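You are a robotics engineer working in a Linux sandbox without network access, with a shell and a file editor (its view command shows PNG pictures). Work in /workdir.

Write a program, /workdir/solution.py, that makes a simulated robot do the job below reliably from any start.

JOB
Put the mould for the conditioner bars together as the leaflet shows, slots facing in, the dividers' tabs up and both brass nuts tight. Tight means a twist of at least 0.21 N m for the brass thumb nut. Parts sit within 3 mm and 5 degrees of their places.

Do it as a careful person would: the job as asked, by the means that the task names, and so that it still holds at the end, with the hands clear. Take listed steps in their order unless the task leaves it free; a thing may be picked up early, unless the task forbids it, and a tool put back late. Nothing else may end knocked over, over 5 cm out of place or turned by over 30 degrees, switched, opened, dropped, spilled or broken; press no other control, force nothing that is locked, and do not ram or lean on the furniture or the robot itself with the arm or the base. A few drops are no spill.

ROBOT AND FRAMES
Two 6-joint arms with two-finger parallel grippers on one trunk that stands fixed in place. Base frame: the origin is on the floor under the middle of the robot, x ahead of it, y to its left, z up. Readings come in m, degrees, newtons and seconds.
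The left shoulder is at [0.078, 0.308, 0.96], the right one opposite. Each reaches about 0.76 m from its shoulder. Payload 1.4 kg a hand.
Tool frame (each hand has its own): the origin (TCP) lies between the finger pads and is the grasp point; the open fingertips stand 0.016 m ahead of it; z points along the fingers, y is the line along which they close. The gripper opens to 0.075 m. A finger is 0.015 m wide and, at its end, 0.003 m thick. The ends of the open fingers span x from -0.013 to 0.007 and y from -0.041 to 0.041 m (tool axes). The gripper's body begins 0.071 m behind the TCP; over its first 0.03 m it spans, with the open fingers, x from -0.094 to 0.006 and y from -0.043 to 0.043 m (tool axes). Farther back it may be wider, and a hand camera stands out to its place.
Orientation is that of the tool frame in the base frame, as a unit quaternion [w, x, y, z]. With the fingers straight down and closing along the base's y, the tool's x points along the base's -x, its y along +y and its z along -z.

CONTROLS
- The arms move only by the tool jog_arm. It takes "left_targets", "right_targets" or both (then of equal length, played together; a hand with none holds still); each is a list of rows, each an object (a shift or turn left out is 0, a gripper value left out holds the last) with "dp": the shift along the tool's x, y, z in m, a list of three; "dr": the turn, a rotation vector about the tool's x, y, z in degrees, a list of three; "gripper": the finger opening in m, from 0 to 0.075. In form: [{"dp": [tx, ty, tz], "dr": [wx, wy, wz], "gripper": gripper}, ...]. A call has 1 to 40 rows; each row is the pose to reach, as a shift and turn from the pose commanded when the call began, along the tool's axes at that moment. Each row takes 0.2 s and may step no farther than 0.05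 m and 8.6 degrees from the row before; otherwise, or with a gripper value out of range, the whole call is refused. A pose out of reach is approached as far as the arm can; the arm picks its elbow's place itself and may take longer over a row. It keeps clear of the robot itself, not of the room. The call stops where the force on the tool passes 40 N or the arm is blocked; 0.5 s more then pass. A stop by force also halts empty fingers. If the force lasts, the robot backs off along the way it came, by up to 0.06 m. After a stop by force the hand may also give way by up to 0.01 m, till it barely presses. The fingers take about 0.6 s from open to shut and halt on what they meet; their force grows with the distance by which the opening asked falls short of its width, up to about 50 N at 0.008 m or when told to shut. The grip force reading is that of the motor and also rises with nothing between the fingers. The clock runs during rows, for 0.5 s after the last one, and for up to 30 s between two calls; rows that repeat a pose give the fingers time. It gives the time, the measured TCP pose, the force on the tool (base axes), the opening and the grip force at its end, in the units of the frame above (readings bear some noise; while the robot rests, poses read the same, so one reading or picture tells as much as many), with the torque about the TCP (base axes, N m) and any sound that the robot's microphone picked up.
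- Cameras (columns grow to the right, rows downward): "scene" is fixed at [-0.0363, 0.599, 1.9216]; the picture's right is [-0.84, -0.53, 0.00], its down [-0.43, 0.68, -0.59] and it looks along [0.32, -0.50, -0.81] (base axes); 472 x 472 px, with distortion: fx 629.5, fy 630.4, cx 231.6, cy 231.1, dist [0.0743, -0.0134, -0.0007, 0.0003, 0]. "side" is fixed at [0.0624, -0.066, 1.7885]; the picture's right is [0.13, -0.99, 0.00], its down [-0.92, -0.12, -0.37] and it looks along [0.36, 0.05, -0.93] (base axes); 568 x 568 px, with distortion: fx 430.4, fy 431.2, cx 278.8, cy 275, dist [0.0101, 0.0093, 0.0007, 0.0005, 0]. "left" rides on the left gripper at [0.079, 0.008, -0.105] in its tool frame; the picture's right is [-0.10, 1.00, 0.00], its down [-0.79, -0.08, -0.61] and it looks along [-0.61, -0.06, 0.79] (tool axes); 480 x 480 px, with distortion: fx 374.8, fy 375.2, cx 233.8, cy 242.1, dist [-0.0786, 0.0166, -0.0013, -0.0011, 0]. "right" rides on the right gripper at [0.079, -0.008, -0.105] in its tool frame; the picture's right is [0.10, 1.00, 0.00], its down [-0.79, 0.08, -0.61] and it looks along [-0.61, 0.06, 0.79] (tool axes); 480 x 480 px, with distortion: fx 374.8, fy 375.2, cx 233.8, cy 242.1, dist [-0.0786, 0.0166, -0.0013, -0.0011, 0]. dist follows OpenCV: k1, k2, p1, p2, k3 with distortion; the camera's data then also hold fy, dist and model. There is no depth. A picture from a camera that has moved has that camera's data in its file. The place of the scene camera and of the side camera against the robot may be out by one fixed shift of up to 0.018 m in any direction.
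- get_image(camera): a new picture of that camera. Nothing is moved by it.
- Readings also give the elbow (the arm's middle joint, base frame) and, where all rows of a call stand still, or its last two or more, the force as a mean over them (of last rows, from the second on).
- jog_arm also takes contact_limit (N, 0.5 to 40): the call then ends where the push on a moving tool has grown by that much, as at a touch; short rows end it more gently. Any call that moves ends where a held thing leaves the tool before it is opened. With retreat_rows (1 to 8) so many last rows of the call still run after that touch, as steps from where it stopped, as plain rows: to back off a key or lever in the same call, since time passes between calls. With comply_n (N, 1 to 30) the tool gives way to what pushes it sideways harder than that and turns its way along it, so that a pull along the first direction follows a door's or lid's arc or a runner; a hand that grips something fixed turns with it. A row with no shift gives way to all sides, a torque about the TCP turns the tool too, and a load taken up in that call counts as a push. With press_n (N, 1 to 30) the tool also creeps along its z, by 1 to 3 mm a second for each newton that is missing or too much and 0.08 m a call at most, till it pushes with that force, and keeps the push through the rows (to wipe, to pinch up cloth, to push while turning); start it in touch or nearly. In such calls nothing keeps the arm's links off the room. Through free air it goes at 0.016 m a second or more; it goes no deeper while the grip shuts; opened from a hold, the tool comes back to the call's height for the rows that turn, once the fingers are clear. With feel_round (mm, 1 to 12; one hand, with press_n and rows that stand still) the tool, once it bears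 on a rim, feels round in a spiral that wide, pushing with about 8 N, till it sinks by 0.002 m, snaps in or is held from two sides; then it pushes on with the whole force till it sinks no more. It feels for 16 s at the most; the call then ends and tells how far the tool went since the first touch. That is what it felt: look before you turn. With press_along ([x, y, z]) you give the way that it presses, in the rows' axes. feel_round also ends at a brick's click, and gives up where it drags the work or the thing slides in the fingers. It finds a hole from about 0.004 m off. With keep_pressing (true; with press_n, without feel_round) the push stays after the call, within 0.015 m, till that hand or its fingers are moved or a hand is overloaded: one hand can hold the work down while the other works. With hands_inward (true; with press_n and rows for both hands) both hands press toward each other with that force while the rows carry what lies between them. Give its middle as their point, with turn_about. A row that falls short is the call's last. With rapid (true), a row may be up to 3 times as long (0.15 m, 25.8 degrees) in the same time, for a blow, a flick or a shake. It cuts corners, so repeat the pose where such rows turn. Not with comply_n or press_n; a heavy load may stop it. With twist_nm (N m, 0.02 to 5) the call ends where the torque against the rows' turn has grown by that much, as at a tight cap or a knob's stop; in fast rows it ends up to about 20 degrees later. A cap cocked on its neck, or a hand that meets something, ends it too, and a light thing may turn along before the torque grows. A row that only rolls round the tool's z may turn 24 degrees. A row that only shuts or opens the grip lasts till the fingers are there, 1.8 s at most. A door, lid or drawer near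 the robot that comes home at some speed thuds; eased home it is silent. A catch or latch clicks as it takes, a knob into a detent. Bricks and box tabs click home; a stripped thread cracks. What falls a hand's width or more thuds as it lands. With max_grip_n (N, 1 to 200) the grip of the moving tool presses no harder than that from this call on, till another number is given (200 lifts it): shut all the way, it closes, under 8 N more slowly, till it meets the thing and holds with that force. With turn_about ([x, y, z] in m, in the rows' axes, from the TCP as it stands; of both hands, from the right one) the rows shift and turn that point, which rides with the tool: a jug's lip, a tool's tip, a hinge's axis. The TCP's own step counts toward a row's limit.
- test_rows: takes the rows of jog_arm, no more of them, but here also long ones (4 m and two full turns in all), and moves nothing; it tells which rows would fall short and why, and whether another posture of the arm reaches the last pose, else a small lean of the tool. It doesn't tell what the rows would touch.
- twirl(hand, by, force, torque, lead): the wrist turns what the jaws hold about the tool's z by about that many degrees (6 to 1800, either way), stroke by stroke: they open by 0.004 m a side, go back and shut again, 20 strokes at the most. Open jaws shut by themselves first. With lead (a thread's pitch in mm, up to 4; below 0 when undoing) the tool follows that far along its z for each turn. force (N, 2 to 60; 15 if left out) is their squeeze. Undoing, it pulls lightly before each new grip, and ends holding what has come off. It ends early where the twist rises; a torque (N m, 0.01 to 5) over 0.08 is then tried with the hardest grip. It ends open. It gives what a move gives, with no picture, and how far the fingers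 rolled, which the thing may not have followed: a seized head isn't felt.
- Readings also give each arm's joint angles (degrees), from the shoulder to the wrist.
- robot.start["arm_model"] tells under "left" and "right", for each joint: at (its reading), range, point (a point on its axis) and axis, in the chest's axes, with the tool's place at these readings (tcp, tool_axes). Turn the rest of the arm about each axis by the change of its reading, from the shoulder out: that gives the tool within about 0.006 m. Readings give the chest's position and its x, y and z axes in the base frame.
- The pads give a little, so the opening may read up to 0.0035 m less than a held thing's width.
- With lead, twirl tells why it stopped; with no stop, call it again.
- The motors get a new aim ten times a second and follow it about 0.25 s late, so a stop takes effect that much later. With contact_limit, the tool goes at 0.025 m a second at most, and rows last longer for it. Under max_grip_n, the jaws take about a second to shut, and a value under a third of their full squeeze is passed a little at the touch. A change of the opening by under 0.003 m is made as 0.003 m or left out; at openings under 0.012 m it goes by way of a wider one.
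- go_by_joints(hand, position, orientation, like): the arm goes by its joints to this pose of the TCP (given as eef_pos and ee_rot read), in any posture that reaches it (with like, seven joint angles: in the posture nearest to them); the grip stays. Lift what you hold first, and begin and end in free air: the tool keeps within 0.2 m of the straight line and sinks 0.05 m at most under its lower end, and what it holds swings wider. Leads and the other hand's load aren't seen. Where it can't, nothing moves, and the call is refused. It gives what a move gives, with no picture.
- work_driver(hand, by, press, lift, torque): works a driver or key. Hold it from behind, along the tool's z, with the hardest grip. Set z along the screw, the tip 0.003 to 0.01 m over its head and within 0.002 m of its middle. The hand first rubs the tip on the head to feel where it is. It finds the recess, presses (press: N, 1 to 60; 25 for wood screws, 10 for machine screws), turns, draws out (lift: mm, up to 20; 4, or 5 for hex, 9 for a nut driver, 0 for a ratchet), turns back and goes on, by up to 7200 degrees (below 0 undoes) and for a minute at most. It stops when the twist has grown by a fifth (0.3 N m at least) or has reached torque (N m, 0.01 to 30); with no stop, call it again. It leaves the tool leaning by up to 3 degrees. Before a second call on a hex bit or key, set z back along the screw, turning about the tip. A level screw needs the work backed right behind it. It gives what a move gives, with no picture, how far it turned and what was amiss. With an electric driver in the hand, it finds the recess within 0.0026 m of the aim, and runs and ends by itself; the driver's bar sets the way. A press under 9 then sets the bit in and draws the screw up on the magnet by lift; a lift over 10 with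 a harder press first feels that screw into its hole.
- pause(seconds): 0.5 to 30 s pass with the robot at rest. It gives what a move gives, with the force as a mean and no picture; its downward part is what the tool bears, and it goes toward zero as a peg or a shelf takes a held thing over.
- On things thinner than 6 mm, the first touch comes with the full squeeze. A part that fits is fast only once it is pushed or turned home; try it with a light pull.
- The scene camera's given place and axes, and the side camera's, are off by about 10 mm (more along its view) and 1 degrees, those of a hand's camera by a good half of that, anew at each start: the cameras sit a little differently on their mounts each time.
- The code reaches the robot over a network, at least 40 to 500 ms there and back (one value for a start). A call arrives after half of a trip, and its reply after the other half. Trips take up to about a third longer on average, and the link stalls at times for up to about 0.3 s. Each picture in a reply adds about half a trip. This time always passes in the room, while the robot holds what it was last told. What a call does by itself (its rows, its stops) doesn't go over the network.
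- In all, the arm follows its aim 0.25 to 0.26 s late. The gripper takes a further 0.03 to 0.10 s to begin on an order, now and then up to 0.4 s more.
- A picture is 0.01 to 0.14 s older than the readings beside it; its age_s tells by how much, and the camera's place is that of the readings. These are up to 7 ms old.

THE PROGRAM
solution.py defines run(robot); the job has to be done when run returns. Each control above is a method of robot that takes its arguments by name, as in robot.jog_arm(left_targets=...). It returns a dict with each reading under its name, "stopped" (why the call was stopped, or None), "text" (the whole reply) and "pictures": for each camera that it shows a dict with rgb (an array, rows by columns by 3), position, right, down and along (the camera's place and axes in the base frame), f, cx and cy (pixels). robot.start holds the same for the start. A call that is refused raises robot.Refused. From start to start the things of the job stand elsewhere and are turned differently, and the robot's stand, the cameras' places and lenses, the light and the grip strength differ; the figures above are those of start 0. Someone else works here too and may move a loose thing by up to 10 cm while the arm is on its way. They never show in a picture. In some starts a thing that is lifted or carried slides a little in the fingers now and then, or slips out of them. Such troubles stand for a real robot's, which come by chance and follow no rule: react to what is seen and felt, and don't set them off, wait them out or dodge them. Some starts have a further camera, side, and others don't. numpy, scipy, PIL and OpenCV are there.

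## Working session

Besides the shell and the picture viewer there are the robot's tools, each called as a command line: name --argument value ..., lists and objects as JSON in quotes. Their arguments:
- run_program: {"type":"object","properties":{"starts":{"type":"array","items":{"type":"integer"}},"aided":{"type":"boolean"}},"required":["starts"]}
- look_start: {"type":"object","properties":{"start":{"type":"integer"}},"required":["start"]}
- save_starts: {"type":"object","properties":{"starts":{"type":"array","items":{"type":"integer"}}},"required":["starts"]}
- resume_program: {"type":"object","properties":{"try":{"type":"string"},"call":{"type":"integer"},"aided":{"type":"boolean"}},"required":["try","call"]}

Start 0 reads:
time_s: 0.0
left_eef_pos: [0.2878, 0.4252, 1.0037]
left_ee_rot: [-0.003, -0.006, 1.0, 0.0]
left_contact_force: [0.7, -0.5, -0.5]
left_moment: [0.02, -0.01, -0.01]
left_grip_width: 0.075
left_grip_force: 0.0
left_joint angles: [-24.8, 6.4, 0.0, 92.5, 81.4, 90.1, -24.1]
left_elbow: [0.105, 0.321, 1.2219]
right_eef_pos: [0.2336, -0.4951, 0.9933]
right_ee_rot: [-0.002, 0.005, 1.0, -0.004]
right_contact_force: [0.5, -0.3, 0.0]
right_moment: [0.01, 0.02, 0.02]
right_grip_width: 0.075
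right_grip_force: 0.1
right_joint angles: [-41.7, 4.3, 0.0, 97.2, 78.3, 90.5, -41.1]
right_elbow: [0.0901, -0.3259, 1.2231]
chest position: [-0.0, 0.0001, 0.9599]
chest axes: [[1.0, 0.0, 0.0], [0.0, 1.0, 0.0], [0.0, 0.0, 1.0]]
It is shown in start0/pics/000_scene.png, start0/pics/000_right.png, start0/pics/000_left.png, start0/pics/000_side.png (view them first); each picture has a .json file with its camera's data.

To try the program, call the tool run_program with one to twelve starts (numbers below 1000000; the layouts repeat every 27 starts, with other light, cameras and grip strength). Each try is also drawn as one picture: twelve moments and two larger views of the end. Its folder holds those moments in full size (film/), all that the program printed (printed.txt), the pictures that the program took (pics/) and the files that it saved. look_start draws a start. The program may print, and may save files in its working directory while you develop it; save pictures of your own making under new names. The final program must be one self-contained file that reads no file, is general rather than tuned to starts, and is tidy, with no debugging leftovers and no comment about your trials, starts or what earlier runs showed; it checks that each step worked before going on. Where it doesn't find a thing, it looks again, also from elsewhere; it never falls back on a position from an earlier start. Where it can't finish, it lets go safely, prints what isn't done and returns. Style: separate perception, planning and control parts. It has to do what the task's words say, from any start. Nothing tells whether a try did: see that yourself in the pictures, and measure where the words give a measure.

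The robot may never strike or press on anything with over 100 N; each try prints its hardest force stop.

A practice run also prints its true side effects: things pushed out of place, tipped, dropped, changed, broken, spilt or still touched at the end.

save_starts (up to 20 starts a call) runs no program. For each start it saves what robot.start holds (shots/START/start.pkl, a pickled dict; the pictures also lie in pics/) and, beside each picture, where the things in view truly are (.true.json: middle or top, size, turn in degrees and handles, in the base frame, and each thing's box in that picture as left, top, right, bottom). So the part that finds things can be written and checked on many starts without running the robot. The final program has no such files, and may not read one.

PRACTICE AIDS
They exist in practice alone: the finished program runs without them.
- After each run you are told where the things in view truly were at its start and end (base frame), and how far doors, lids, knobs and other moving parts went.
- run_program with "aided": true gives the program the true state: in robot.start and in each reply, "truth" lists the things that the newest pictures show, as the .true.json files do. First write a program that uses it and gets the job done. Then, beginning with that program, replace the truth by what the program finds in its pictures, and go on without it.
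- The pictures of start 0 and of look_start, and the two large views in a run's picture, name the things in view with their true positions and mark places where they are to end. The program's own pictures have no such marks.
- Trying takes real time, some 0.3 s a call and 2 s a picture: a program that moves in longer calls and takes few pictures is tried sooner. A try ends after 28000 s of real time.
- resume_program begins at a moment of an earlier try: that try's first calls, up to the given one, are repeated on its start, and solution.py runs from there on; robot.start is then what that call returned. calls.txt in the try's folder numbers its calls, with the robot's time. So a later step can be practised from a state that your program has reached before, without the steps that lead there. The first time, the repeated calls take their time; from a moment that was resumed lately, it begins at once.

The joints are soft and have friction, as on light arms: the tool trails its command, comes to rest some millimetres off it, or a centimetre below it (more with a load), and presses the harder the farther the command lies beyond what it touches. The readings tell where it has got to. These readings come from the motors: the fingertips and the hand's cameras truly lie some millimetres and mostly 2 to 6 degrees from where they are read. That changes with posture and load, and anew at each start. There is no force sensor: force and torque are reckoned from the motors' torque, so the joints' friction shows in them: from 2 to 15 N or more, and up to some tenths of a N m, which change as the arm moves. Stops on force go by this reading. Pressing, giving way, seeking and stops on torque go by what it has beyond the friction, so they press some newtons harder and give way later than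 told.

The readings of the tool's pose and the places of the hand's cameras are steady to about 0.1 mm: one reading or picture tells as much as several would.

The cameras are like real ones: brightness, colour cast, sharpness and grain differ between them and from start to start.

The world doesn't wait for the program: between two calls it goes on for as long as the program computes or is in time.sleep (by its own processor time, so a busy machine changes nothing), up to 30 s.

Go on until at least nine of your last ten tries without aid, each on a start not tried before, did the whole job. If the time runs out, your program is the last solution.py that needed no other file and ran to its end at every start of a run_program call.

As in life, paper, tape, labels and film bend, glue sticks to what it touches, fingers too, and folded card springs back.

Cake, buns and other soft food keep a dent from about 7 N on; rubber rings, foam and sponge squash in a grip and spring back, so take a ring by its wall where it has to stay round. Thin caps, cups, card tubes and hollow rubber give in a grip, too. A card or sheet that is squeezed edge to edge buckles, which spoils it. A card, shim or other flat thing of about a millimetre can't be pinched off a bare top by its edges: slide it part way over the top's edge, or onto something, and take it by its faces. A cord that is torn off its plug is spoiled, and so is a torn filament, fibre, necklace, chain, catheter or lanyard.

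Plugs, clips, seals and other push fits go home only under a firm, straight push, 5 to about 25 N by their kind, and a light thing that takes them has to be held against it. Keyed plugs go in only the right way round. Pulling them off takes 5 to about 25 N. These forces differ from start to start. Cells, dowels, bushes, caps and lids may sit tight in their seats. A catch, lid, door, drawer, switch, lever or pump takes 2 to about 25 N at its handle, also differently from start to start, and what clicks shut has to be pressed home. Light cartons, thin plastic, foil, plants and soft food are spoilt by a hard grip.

```bash
cd /workdir; ls -laR . | head -50; cat start0/pics/*.json; nproc; free -g; python3 -V
```

```text
.:
total 16
drwxr-xr-x  4 agent agent 4096 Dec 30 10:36 .
drwxr-xr-x 22 root  root  4096 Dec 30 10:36 ..
drwxr-xr-x  2 agent agent 4096 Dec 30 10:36 pics
drwxr-xr-x  3 agent agent 4096 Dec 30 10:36 start0

./pics:
total 8
drwxr-xr-x 2 agent agent 4096 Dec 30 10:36 .
drwxr-xr-x 4 agent agent 4096 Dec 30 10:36 ..

./start0:
total 12
drwxr-xr-x 3 agent agent 4096 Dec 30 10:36 .
drwxr-xr-x 4 agent agent 4096 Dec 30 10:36 ..
drwxr-xr-x 2 agent agent 4096 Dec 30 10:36 pics

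./start0/pics:
total 1484
drwxr-xr-x 2 agent agent   4096 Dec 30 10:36 .
drwxr-xr-x 3 agent agent   4096 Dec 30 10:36 ..
-rw-r--r-- 1 agent agent    278 Jan  1  1970 000_left.json
-rw-r--r-- 1 agent agent 324580 Jan  1  1970 000_left.png
-rw-r--r-- 1 agent agent    279 Jan  1  1970 000_right.json
-rw-r--r-- 1 agent agent 334119 Jan  1  1970 000_right.png
-rw-r--r-- 1 agent agent    278 Jan  1  1970 000_scene.json
-rw-r--r-- 1 agent agent 364622 Jan  1  1970 000_scene.png
-rw-r--r-- 1 agent agent    275 Jan  1  1970 000_side.json
-rw-r--r-- 1 agent agent 461690 Jan  1  1970 000_side.png
{"position": [0.2094, 0.4325, 1.1086], "right": [0.085, 0.9964, -0.0015], "down": [0.7897, -0.0663, 0.6099], "along": [0.6076, -0.053, -0.7925], "f": 374.8, "cx": 233.8, "cy": 242.1, "fy": 375.2, "dist": [-0.0786, 0.0166, -0.0013, -0.0011, 0], "model": "radial", "age_s": 0.013}{"position": [0.1555, -0.5012, 1.0978], "right": [-0.0877, 0.9961, -0.0089], "down": [0.7884, 0.0748, 0.6107], "along": [0.609, 0.0466, -0.7919], "f": 374.8, "cx": 233.8, "cy": 242.1, "fy": 375.2, "dist": [-0.0786, 0.0166, -0.0013, -0.0011, 0], "model": "radial", "age_s": 0.044}{"position": [-0.0363, 0.599, 1.9216], "right": [-0.8449, -0.5349, 0.0], "down": [-0.4309, 0.6807, -0.5924], "along": [0.3168, -0.5005, -0.8057], "f": 629.5, "cx": 231.6, "cy": 231.1, "fy": 630.4, "dist": [0.0743, -0.0134, -0.0007, 0.0003, 0], "model": "radial", "age_s": 0.028}{"position": [0.0624, -0.066, 1.7885], "right": [0.1312, -0.9914, 0.0], "down": [-0.9228, -0.1221, -0.3654], "along": [0.3623, 0.0479, -0.9308], "f": 430.4, "cx": 278.8, "cy": 275.0, "fy": 431.2, "dist": [0.0101, 0.0093, 0.0007, 0.0005, 0], "model": "radial", "age_s": 0.031}2
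               total        used        free      shared  buff/cache   available
Mem:               3           0           3           0           0           3
Swap:              0           0           0
Python 3.13.15
```

View /workdir/start0/pics/000_scene.png

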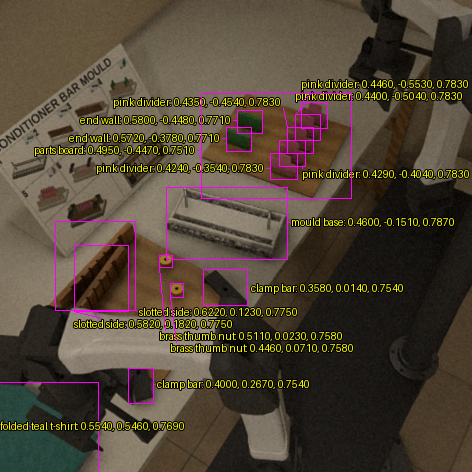

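View /workdir/start0/pics/000_side.png

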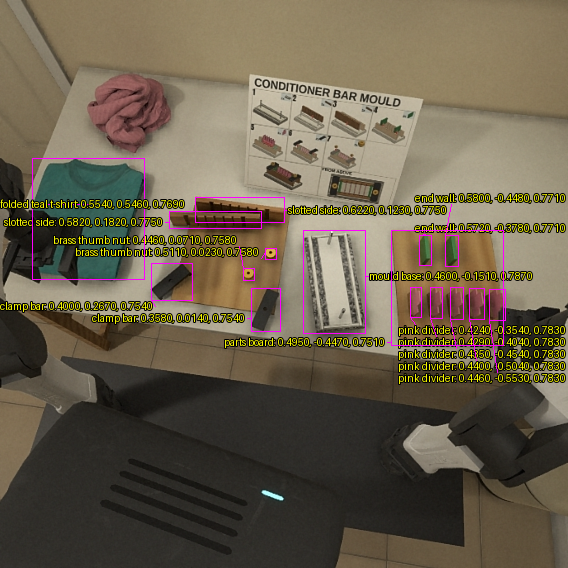

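View /workdir/start0/pics/000_left.png

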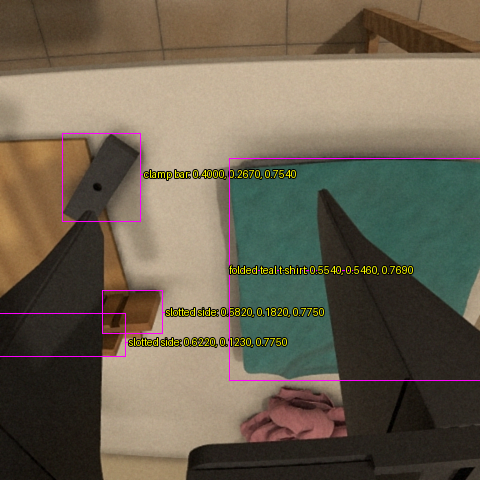

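View /workdir/start0/pics/000_right.png

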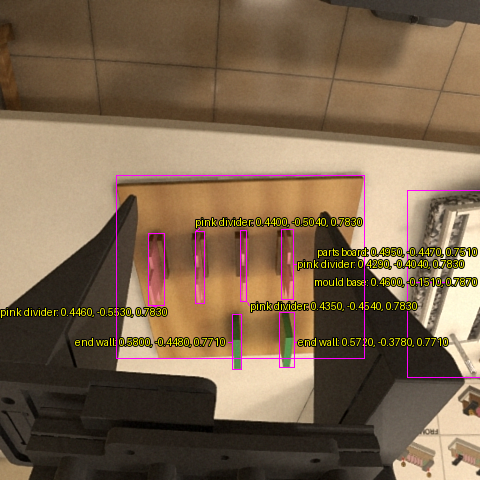

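save_starts --starts '[0,1,2,3,4,5,6,7,8,9,10,11,12,13]'

```text
shots/0: start.pkl, pics/000_scene.true.json, pics/000_right.true.json, pics/000_left.true.json, pics/000_side.true.json
shots/1: start.pkl, pics/000_scene.true.json, pics/000_right.true.json, pics/000_left.true.json, pics/000_side.true.json
shots/2: start.pkl, pics/000_scene.true.json, pics/000_right.true.json, pics/000_left.true.json, pics/000_side.true.json
shots/3: start.pkl, pics/000_scene.true.json, pics/000_right.true.json, pics/000_left.true.json, pics/000_side.true.json
shots/4: start.pkl, pics/000_scene.true.json, pics/000_right.true.json, pics/000_left.true.json, pics/000_side.true.json
shots/5: start.pkl, pics/000_scene.true.json, pics/000_right.true.json, pics/000_left.true.json, pics/000_side.true.json
shots/6: start.pkl, pics/000_scene.true.json, pics/000_right.true.json, pics/000_left.true.json, pics/000_side.true.json
shots/7: start.pkl, pics/000_scene.true.json, pics/000_right.true.json, pics/000_left.true.json, pics/000_side.true.json
shots/8: start.pkl, pics/000_scene.true.json, pics/000_right.true.json, pics/000_left.true.json, pics/000_side.true.json
shots/9: start.pkl, pics/000_scene.true.json, pics/000_right.true.json, pics/000_left.true.json, pics/000_side.true.json
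shots/10: start.pkl, pics/000_scene.true.json, pics/000_right.true.json, pics/000_left.true.json, pics/000_side.true.json
shots/11: start.pkl, pics/000_scene.true.json, pics/000_right.true.json, pics/000_left.true.json, pics/000_side.true.json
shots/12: start.pkl, pics/000_scene.true.json, pics/000_right.true.json, pics/000_left.true.json, pics/000_side.true.json
shots/13: start.pkl, pics/000_scene.true.json, pics/000_right.true.json, pics/000_left.true.json, pics/000_side.true.json
```

look_start --start 1

```text
time_s: 0.0
left_eef_pos: [0.283, 0.4254, 0.9596]
left_ee_rot: [-0.011, -0.005, 1.0, 0.001]
left_contact_force: [0.2, -0.8, 0.2]
left_moment: [0.0, -0.02, -0.07]
left_grip_width: 0.075
left_grip_force: 0.1
left_joint angles: [-24.9, 6.2, 0.0, 102.9, 72.0, 90.6, -24.3]
left_elbow: [0.104, 0.321, 1.222]
right_eef_pos: [0.2326, -0.4973, 0.9635]
right_ee_rot: [-0.007, 0.005, 1.0, 0.004]
right_contact_force: [-0.1, 0.0, 0.5]
right_moment: [-0.01, 0.02, -0.03]
right_grip_width: 0.075
right_grip_force: 0.0
right_joint angles: [-42.3, 5.5, 0.0, 102.8, 72.6, 90.3, -41.6]
right_elbow: [0.094, -0.3299, 1.2231]
chest position: [-0.0001, 0.0002, 0.9601]
chest axes: [[1.0, 0.0, 0.0], [0.0, 1.0, 0.0], [0.0, 0.0, 1.0]]
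pictures: runs/002_start1/pics/000_scene.png, runs/002_start1/pics/000_right.png, runs/002_start1/pics/000_left.png, runs/002_start1/pics/000_side.png
```

```bash
cd /workdir; ls shots/0 shots/0/pics; for c in scene side right left; do echo $c; cat shots/0/pics/000_$c.true.json; echo; done; python3 -c "
import pickle
s=pickle.load(open('shots/0/start.pkl','rb'))
for k,v in s.items():
    if k=='pictures':
        for c,p in v.items(): print(c,{a:(b if a!='rgb' else b.shape) for a,b in p.items()})
    else: print(k,repr(v))
"; pip list 2>/dev/null
```

```text
shots/0:
pics
start.pkl

shots/0/pics:
000_left.json
000_left.png
000_left.true.json
000_right.json
000_right.png
000_right.true.json
000_scene.json
000_scene.png
000_scene.true.json
000_side.json
000_side.png
000_side.true.json
scene
{"time_s": 0.0, "things": [{"name": "mould base", "centre": [0.46, -0.151, 0.787], "size": [0.26, 0.124, 0.095], "yaw": -167.0, "tilt": 0, "foot_top_z": [0.74, 0.835], "box": [166, 187, 287, 259]}, {"name": "slotted side", "centre": [0.622, 0.123, 0.775], "size": [0.24, 0.014, 0.055], "yaw": -91.0, "tilt": 0, "foot_top_z": [0.748, 0.803], "box": [55, 221, 135, 310]}, {"name": "end wall", "centre": [0.572, -0.378, 0.771], "size": [0.01, 0.067, 0.047], "yaw": -84.0, "tilt": 0, "foot_top_z": [0.748, 0.795], "box": [226, 127, 251, 151]}, {"name": "clamp bar", "centre": [0.4, 0.267, 0.754], "size": [0.034, 0.104, 0.019], "yaw": 50.0, "tilt": 5, "foot_top_z": [0.74, 0.767], "box": [128, 368, 153, 403]}, {"name": "slotted side", "centre": [0.582, 0.182, 0.775], "size": [0.24, 0.014, 0.055], "yaw": -84.0, "tilt": 0, "foot_top_z": [0.748, 0.803], "box": [74, 245, 128, 311]}, {"name": "end wall", "centre": [0.58, -0.448, 0.771], "size": [0.01, 0.067, 0.047], "yaw": -84.0, "tilt": 0, "foot_top_z":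 [0.748, 0.795], "box": [237, 110, 262, 133]}, {"name": "clamp bar", "centre": [0.358, 0.014, 0.754], "size": [0.034, 0.104, 0.019], "yaw": 75.0, "tilt": 5, "foot_top_z": [0.74, 0.767], "box": [203, 269, 247, 305]}, {"name": "pink divider", "centre": [0.424, -0.354, 0.783], "size": [0.003, 0.067, 0.071], "yaw": -84.0, "tilt": 0, "foot_top_z": [0.748, 0.819], "box": [270, 153, 297, 179]}, {"name": "pink divider", "centre": [0.429, -0.404, 0.783], "size": [0.003, 0.067, 0.071], "yaw": -84.0, "tilt": 0, "foot_top_z": [0.748, 0.819], "box": [279, 140, 305, 166]}, {"name": "pink divider", "centre": [0.435, -0.454, 0.783], "size": [0.003, 0.067, 0.071], "yaw": -84.0, "tilt": 0, "foot_top_z": [0.748, 0.819], "box": [287, 127, 313, 153]}, {"name": "pink divider", "centre": [0.44, -0.504, 0.783], "size": [0.003, 0.067, 0.071], "yaw": -84.0, "tilt": 0, "foot_top_z": [0.748, 0.819], "box": [295, 114, 320, 140]}, {"name": "pink divider", "centre": [0.446, -0.553, 0.783], "size": [0.003, 0.067, 0.071], "yaw": -84.0, "tilt": 0, "foot_top_z": [0.748, 0.819], "box": [301, 102, 327, 128]}, {"name": "brass thumb nut", "centre": [0.511, 0.023, 0.758], "size": [0.028, 0.028, 0.02], "yaw": 71.0, "tilt": 0, "foot_top_z": [0.748, 0.768], "box": [159, 255, 172, 267]}, {"name": "brass thumb nut", "centre": [0.446, 0.071, 0.758], "size": [0.028, 0.028, 0.02], "yaw": -125.0, "tilt": 0, "foot_top_z": [0.748, 0.768], "box": [170, 283, 183, 297]}, {"name": "parts board", "centre": [0.495, -0.447, 0.751], "size": [0.27, 0.31, 0.022], "yaw": -84.0, "tilt": 0, "foot_top_z": [0.74, 0.762], "box": [201, 93, 351, 198]}, {"name": "folded teal t-shirt", "centre": [0.554, 0.546, 0.769], "size": [0.286, 0.372, 0.02], "yaw": -89.0, "tilt": 0, "foot_top_z": [0.76, 0.779], "box": [-12, 382, 98, 475]}]}
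side
{"time_s": 0.0, "things": [{"name": "mould base", "centre": [0.46, -0.151, 0.787], "size": [0.26, 0.124, 0.095], "yaw": -167.0, "tilt": 0, "foot_top_z": [0.74, 0.835], "box": [303, 230, 365, 333]}, {"name": "slotted side", "centre": [0.622, 0.123, 0.775], "size": [0.24, 0.014, 0.055], "yaw": -91.0, "tilt": 0, "foot_top_z": [0.748, 0.803], "box": [195, 197, 284, 222]}, {"name": "end wall", "centre": [0.572, -0.378, 0.771], "size": [0.01, 0.067, 0.047], "yaw": -84.0, "tilt": 0, "foot_top_z": [0.748, 0.795], "box": [419, 235, 431, 265]}, {"name": "clamp bar", "centre": [0.4, 0.267, 0.754], "size": [0.034, 0.104, 0.019], "yaw": 50.0, "tilt": 5, "foot_top_z": [0.74, 0.767], "box": [151, 263, 192, 300]}, {"name": "slotted side", "centre": [0.582, 0.182, 0.775], "size": [0.24, 0.014, 0.055], "yaw": -84.0, "tilt": 0, "foot_top_z": [0.748, 0.803], "box": [169, 211, 261, 228]}, {"name": "end wall", "centre": [0.58, -0.448, 0.771], "size": [0.01, 0.067, 0.047], "yaw": -84.0, "tilt": 0, "foot_top_z": [0.748, 0.795], "box": [445, 235, 458, 266]}, {"name": "clamp bar", "centre": [0.358, 0.014, 0.754], "size": [0.034, 0.104, 0.019], "yaw": 75.0, "tilt": 5, "foot_top_z": [0.74, 0.767], "box": [251, 288, 280, 331]}, {"name": "pink divider", "centre": [0.424, -0.354, 0.783], "size": [0.003, 0.067, 0.071], "yaw": -84.0, "tilt": 0, "foot_top_z": [0.748, 0.819], "box": [410, 287, 421, 317]}, {"name": "pink divider", "centre": [0.429, -0.404, 0.783], "size": [0.003, 0.067, 0.071], "yaw": -84.0, "tilt": 0, "foot_top_z": [0.748, 0.819], "box": [430, 287, 442, 318]}, {"name": "pink divider", "centre": [0.435, -0.454, 0.783], "size": [0.003, 0.067, 0.071], "yaw": -84.0, "tilt": 0, "foot_top_z": [0.748, 0.819], "box": [450, 287, 463, 319]}, {"name": "pink divider", "centre": [0.44, -0.504, 0.783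], "size": [0.003, 0.067, 0.071], "yaw": -84.0, "tilt": 0, "foot_top_z": [0.748, 0.819], "box": [469, 288, 484, 319]}, {"name": "pink divider", "centre": [0.446, -0.553, 0.783], "size": [0.003, 0.067, 0.071], "yaw": -84.0, "tilt": 0, "foot_top_z": [0.748, 0.819], "box": [489, 289, 505, 320]}, {"name": "brass thumb nut", "centre": [0.511, 0.023, 0.758], "size": [0.028, 0.028, 0.02], "yaw": 71.0, "tilt": 0, "foot_top_z": [0.748, 0.768], "box": [265, 248, 276, 259]}, {"name": "brass thumb nut", "centre": [0.446, 0.071, 0.758], "size": [0.028, 0.028, 0.02], "yaw": -125.0, "tilt": 0, "foot_top_z": [0.748, 0.768], "box": [243, 268, 254, 280]}, {"name": "parts board", "centre": [0.495, -0.447, 0.751], "size": [0.27, 0.31, 0.022], "yaw": -84.0, "tilt": 0, "foot_top_z": [0.74, 0.762], "box": [391, 230, 503, 345]}, {"name": "folded teal t-shirt", "centre": [0.554, 0.546, 0.769], "size": [0.286, 0.372, 0.02], "yaw": -89.0, "tilt": 0, "foot_top_z": [0.76, 0.779], "box": [32, 158, 144, 279]}]}
right
{"time_s": 0.0, "things": [{"name": "mould base", "centre": [0.46, -0.151, 0.787], "size": [0.26, 0.124, 0.095], "yaw": -167.0, "tilt": 0, "foot_top_z": [0.74, 0.835], "box": [407, 190, 489, 377]}, {"name": "slotted side", "centre": [0.622, 0.123, 0.775], "size": [0.24, 0.014, 0.055], "yaw": -91.0, "tilt": 0, "foot_top_z": [0.748, 0.803]}, {"name": "end wall", "centre": [0.572, -0.378, 0.771], "size": [0.01, 0.067, 0.047], "yaw": -84.0, "tilt": 0, "foot_top_z": [0.748, 0.795], "box": [279, 312, 294, 367]}, {"name": "clamp bar", "centre": [0.4, 0.267, 0.754], "size": [0.034, 0.104, 0.019], "yaw": 50.0, "tilt": 5, "foot_top_z": [0.74, 0.767]}, {"name": "slotted side", "centre": [0.582, 0.182, 0.775], "size": [0.24, 0.014, 0.055], "yaw": -84.0, "tilt": 0, "foot_top_z": [0.748, 0.803]}, {"name":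 "end wall", "centre": [0.58, -0.448, 0.771], "size": [0.01, 0.067, 0.047], "yaw": -84.0, "tilt": 0, "foot_top_z": [0.748, 0.795], "box": [232, 314, 241, 369]}, {"name": "clamp bar", "centre": [0.358, 0.014, 0.754], "size": [0.034, 0.104, 0.019], "yaw": 75.0, "tilt": 5, "foot_top_z": [0.74, 0.767]}, {"name": "pink divider", "centre": [0.424, -0.354, 0.783], "size": [0.003, 0.067, 0.071], "yaw": -84.0, "tilt": 0, "foot_top_z": [0.748, 0.819]}, {"name": "pink divider", "centre": [0.429, -0.404, 0.783], "size": [0.003, 0.067, 0.071], "yaw": -84.0, "tilt": 0, "foot_top_z": [0.748, 0.819], "box": [281, 229, 293, 299]}, {"name": "pink divider", "centre": [0.435, -0.454, 0.783], "size": [0.003, 0.067, 0.071], "yaw": -84.0, "tilt": 0, "foot_top_z": [0.748, 0.819], "box": [240, 230, 246, 301]}, {"name": "pink divider", "centre": [0.44, -0.504, 0.783], "size": [0.003, 0.067, 0.071], "yaw": -84.0, "tilt": 0, "foot_top_z": [0.748, 0.819], "box": [195, 231, 204, 303]}, {"name": "pink divider", "centre": [0.446, -0.553, 0.783], "size": [0.003, 0.067, 0.071], "yaw": -84.0, "tilt": 0, "foot_top_z": [0.748, 0.819], "box": [148, 233, 164, 305]}, {"name": "brass thumb nut", "centre": [0.511, 0.023, 0.758], "size": [0.028, 0.028, 0.02], "yaw": 71.0, "tilt": 0, "foot_top_z": [0.748, 0.768]}, {"name": "brass thumb nut", "centre": [0.446, 0.071, 0.758], "size": [0.028, 0.028, 0.02], "yaw": -125.0, "tilt": 0, "foot_top_z": [0.748, 0.768]}, {"name": "parts board", "centre": [0.495, -0.447, 0.751], "size": [0.27, 0.31, 0.022], "yaw": -84.0, "tilt": 0, "foot_top_z": [0.74, 0.762], "box": [116, 175, 364, 358]}, {"name": "folded teal t-shirt", "centre": [0.554, 0.546, 0.769], "size": [0.286, 0.372, 0.02], "yaw": -89.0, "tilt": 0, "foot_top_z": [0.76, 0.779]}]}
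left
{"time_s": 0.0, "things": [{"name": "mould base", "centre": [0.46, -0.151, 0.787], "size": [0.26, 0.124, 0.095], "yaw": -167.0, "tilt": 0, "foot_top_z": [0.74, 0.835]}, {"name": "slotted side", "centre": [0.622, 0.123, 0.775], "size": [0.24, 0.014, 0.055], "yaw": -91.0, "tilt": 0, "foot_top_z": [0.748, 0.803], "box": [-22, 313, 125, 356]}, {"name": "end wall", "centre": [0.572, -0.378, 0.771], "size": [0.01, 0.067, 0.047], "yaw": -84.0, "tilt": 0, "foot_top_z": [0.748, 0.795]}, {"name": "clamp bar", "centre": [0.4, 0.267, 0.754], "size": [0.034, 0.104, 0.019], "yaw": 50.0, "tilt": 5, "foot_top_z": [0.74, 0.767], "box": [62, 133, 140, 221]}, {"name": "slotted side", "centre": [0.582, 0.182, 0.775], "size": [0.24, 0.014, 0.055], "yaw": -84.0, "tilt": 0, "foot_top_z": [0.748, 0.803], "box": [102, 290, 162, 333]}, {"name": "end wall", "centre": [0.58, -0.448, 0.771], "size": [0.01, 0.067, 0.047], "yaw": -84.0, "tilt": 0, "foot_top_z": [0.748, 0.795]}, {"name": "clamp bar", "centre": [0.358, 0.014, 0.754], "size": [0.034, 0.104, 0.019], "yaw": 75.0, "tilt": 5, "foot_top_z": [0.74, 0.767]}, {"name": "pink divider", "centre": [0.424, -0.354, 0.783], "size": [0.003, 0.067, 0.071], "yaw": -84.0, "tilt": 0, "foot_top_z": [0.748, 0.819]}, {"name": "pink divider", "centre": [0.429, -0.404, 0.783], "size": [0.003, 0.067, 0.071], "yaw": -84.0, "tilt": 0, "foot_top_z": [0.748, 0.819]}, {"name": "pink divider", "centre": [0.435, -0.454, 0.783], "size": [0.003, 0.067, 0.071], "yaw": -84.0, "tilt": 0, "foot_top_z": [0.748, 0.819]}, {"name": "pink divider", "centre": [0.44, -0.504, 0.783], "size": [0.003, 0.067, 0.071], "yaw": -84.0, "tilt": 0, "foot_top_z": [0.748, 0.819]}, {"name": "pink divider", "centre": [0.446, -0.553, 0.783], "size": [0.003, 0.067, 0.071], "yaw": -84.0, "tilt":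 0, "foot_top_z": [0.748, 0.819]}, {"name": "brass thumb nut", "centre": [0.511, 0.023, 0.758], "size": [0.028, 0.028, 0.02], "yaw": 71.0, "tilt": 0, "foot_top_z": [0.748, 0.768]}, {"name": "brass thumb nut", "centre": [0.446, 0.071, 0.758], "size": [0.028, 0.028, 0.02], "yaw": -125.0, "tilt": 0, "foot_top_z": [0.748, 0.768]}, {"name": "parts board", "centre": [0.495, -0.447, 0.751], "size": [0.27, 0.31, 0.022], "yaw": -84.0, "tilt": 0, "foot_top_z": [0.74, 0.762]}, {"name": "folded teal t-shirt", "centre": [0.554, 0.546, 0.769], "size": [0.286, 0.372, 0.02], "yaw": -89.0, "tilt": 0, "foot_top_z": [0.76, 0.779], "box": [229, 158, 489, 380]}]}
stopped None
text 'time_s: 0.0\nleft_eef_pos: [0.2878, 0.4252, 1.0037]\nleft_ee_rot: [-0.003, -0.006, 1.0, 0.0]\nleft_contact_force: [0.7, -0.5, -0.5]\nleft_moment: [0.02, -0.01, -0.01]\nleft_grip_width: 0.075\nleft_grip_force: 0.0\nleft_joint angles: [-24.8, 6.4, 0.0, 92.5, 81.4, 90.1, -24.1]\nleft_elbow: [0.105, 0.321, 1.2219]\nright_eef_pos: [0.2336, -0.4951, 0.9933]\nright_ee_rot: [-0.002, 0.005, 1.0, -0.004]\nright_contact_force: [0.5, -0.3, 0.0]\nright_moment: [0.01, 0.02, 0.02]\nright_grip_width: 0.075\nright_grip_force: 0.1\nright_joint angles: [-41.7, 4.3, 0.0, 97.2, 78.3, 90.5, -41.1]\nright_elbow: [0.0901, -0.3259, 1.2231]\nchest position: [-0.0, 0.0001, 0.9599]\nchest axes: [[1.0, 0.0, 0.0], [0.0, 1.0, 0.0], [0.0, 0.0, 1.0]]'
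time_s 0.0
left_eef_pos [0.2878, 0.4252, 1.0037]
left_ee_rot [-0.003, -0.006, 1.0, 0.0]
left_contact_force [0.7, -0.5, -0.5]
left_moment [0.02, -0.01, -0.01]
left_grip_width 0.075
left_grip_force 0.0
left_joint angles [-24.8, 6.4, 0.0, 92.5, 81.4, 90.1, -24.1]
left_elbow [0.105, 0.321, 1.2219]
right_eef_pos [0.2336, -0.4951, 0.9933]
right_ee_rot [-0.002, 0.005, 1.0, -0.004]
right_contact_force [0.5, -0.3, 0.0]
right_moment [0.01, 0.02, 0.02]
right_grip_width 0.075
right_grip_force 0.1
right_joint angles [-41.7, 4.3, 0.0, 97.2, 78.3, 90.5, -41.1]
right_elbow [0.0901, -0.3259, 1.2231]
chest position [-0.0, 0.0001, 0.9599]
chest axes [[1.0, 0.0, 0.0], [0.0, 1.0, 0.0], [0.0, 0.0, 1.0]]
scene {'position': array([-0.0363,  0.599 ,  1.9216]), 'right': array([-0.8449, -0.5349,  0.    ]), 'down': array([-0.4309,  0.6807, -0.5924]), 'along': array([ 0.3168, -0.5005, -0.8057]), 'f': 629.5, 'cx': 231.6, 'cy': 231.1, 'fy': 630.4, 'dist': array([ 0.0743, -0.0134, -0.0007,  0.0003,  0.    ]), 'model': 'radial', 'age_s': 0.028, 'rgb': (472, 472, 3)}
right {'position': array([ 0.1555, -0.5012,  1.0978]), 'right': array([-0.0877,  0.9961, -0.0089]), 'down': array([0.7884, 0.0748, 0.6107]), 'along': array([ 0.609 ,  0.0466, -0.7919]), 'f': 374.8, 'cx': 233.8, 'cy': 242.1, 'fy': 375.2, 'dist': array([-0.0786,  0.0166, -0.0013, -0.0011,  0.    ]), 'model': 'radial', 'age_s': 0.044, 'rgb': (480, 480, 3)}
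left {'position': array([0.2094, 0.4325, 1.1086]), 'right': array([ 0.085 ,  0.9964, -0.0015]), 'down': array([ 0.7897, -0.0663,  0.6099]), 'along': array([ 0.6076, -0.053 , -0.7925]), 'f': 374.8, 'cx': 233.8, 'cy': 242.1, 'fy': 375.2, 'dist': array([-0.0786,  0.0166, -0.0013, -0.0011,  0.    ]), 'model': 'radial', 'age_s': 0.013, 'rgb': (480, 480, 3)}
side {'position': array([ 0.0624, -0.066 ,  1.7885]), 'right': array([ 0.1312, -0.9914,  0.    ]), 'down': array([-0.9228, -0.1221, -0.3654]), 'along': array([ 0.3623,  0.0479, -0.9308]), 'f': 430.4, 'cx': 278.8, 'cy': 275.0, 'fy': 431.2, 'dist': array([0.0101, 0.0093, 0.0007, 0.0005, 0.    ]), 'model': 'radial', 'age_s': 0.031, 'rgb': (568, 568, 3)}
arm_model {'left': {'at': [-24.77, 6.37, 0.0, 92.52, 81.38, 90.08, -24.12], 'range': [[-148.0, 173.0], [-88.0, 118.0], [0.0, 0.0], [2.0, 175.0], [-88.0, 88.0], [2.0, 178.0], [-118.0, 118.0]], 'point': [[0.06, 0.3, -0.0409], [0.0782, 0.3084, 0.0], [0.0782, 0.3084, 0.0], [0.1047, 0.3206, 0.2624], [0.3329, 0.4259, 0.2838], [0.3685, 0.4424, 0.2096], [0.3325, 0.4258, 0.1745]], 'axis': [[0.0, 0.0, -1.0], [-0.419, 0.908, 0.0], [0.0, 0.0, 0.0], [-0.419, 0.908, 0.0], [-0.419, 0.908, 0.0], [0.908, 0.419, -0.0046], [0.0048, 0.0007, 1.0]], 'slides': [False, False, False, False, False, False, False], 'tcp': [0.2878, 0.4252, 0.0437], 'tool_axes': [[-0.9999, -0.0115, 0.0048], [-0.0115, 0.9999, -0.0007], [-0.0048, -0.0007, -1.0]]}, 'right': {'at': [-41.71, 4.26, 0.0, 97.2, 78.34, 90.46, -41.08], 'range': [[-148.0, 173.0], [-88.0, 118.0], [0.0, 0.0], [2.0, 175.0], [-88.0, 88.0], [2.0, 178.0], [-118.0, 118.0]], 'point': [[0.06, -0.3, -0.0409], [0.0749, -0.3133, 0.0], [0.0749, -0.3133, 0.0], [0.0896, -0.3263, 0.2633], [0.2777, -0.494, 0.2734], [0.3074, -0.5205, 0.1995], [0.2778, -0.4945, 0.1641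]], 'axis': [[0.0, 0.0, 1.0], [0.6654, 0.7465, 0.0], [0.0, 0.0, 0.0], [0.6654, 0.7465, 0.0], [0.6654, 0.7465, 0.0], [-0.7465, 0.6654, -0.0035], [-0.0027, -0.0083, -1.0]], 'slides': [False, False, False, False, False, False, False], 'tcp': [0.2335, -0.4951, 0.0332], 'tool_axes': [[-0.9999, 0.011, 0.0026], [0.011, 0.9999, -0.0084], [-0.0027, -0.0083, -1.0]]}}
```

save_starts --starts '[14,15,16,17,18,19,20,21,22,23,24,25,26]'

```text
shots/14: start.pkl, pics/000_scene.true.json, pics/000_right.true.json, pics/000_left.true.json, pics/000_side.true.json
shots/15: start.pkl, pics/000_scene.true.json, pics/000_right.true.json, pics/000_left.true.json, pics/000_side.true.json
shots/16: start.pkl, pics/000_scene.true.json, pics/000_right.true.json, pics/000_left.true.json, pics/000_side.true.json
shots/17: start.pkl, pics/000_scene.true.json, pics/000_right.true.json, pics/000_left.true.json, pics/000_side.true.json
shots/18: start.pkl, pics/000_scene.true.json, pics/000_right.true.json, pics/000_left.true.json, pics/000_side.true.json
shots/19: start.pkl, pics/000_scene.true.json, pics/000_right.true.json, pics/000_left.true.json, pics/000_side.true.json
shots/20: start.pkl, pics/000_scene.true.json, pics/000_right.true.json, pics/000_left.true.json, pics/000_side.true.json
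shots/21: start.pkl, pics/000_scene.true.json, pics/000_right.true.json, pics/000_left.true.json, pics/000_side.true.json
shots/22: start.pkl, pics/000_scene.true.json, pics/000_right.true.json, pics/000_left.true.json, pics/000_side.true.json
shots/23: start.pkl, pics/000_scene.true.json, pics/000_right.true.json, pics/000_left.true.json, pics/000_side.true.json
shots/24: start.pkl, pics/000_scene.true.json, pics/000_right.true.json, pics/000_left.true.json, pics/000_side.true.json
shots/25: start.pkl, pics/000_scene.true.json, pics/000_right.true.json, pics/000_left.true.json, pics/000_side.true.json
shots/26: start.pkl, pics/000_scene.true.json, pics/000_right.true.json, pics/000_left.true.json, pics/000_side.true.json
```

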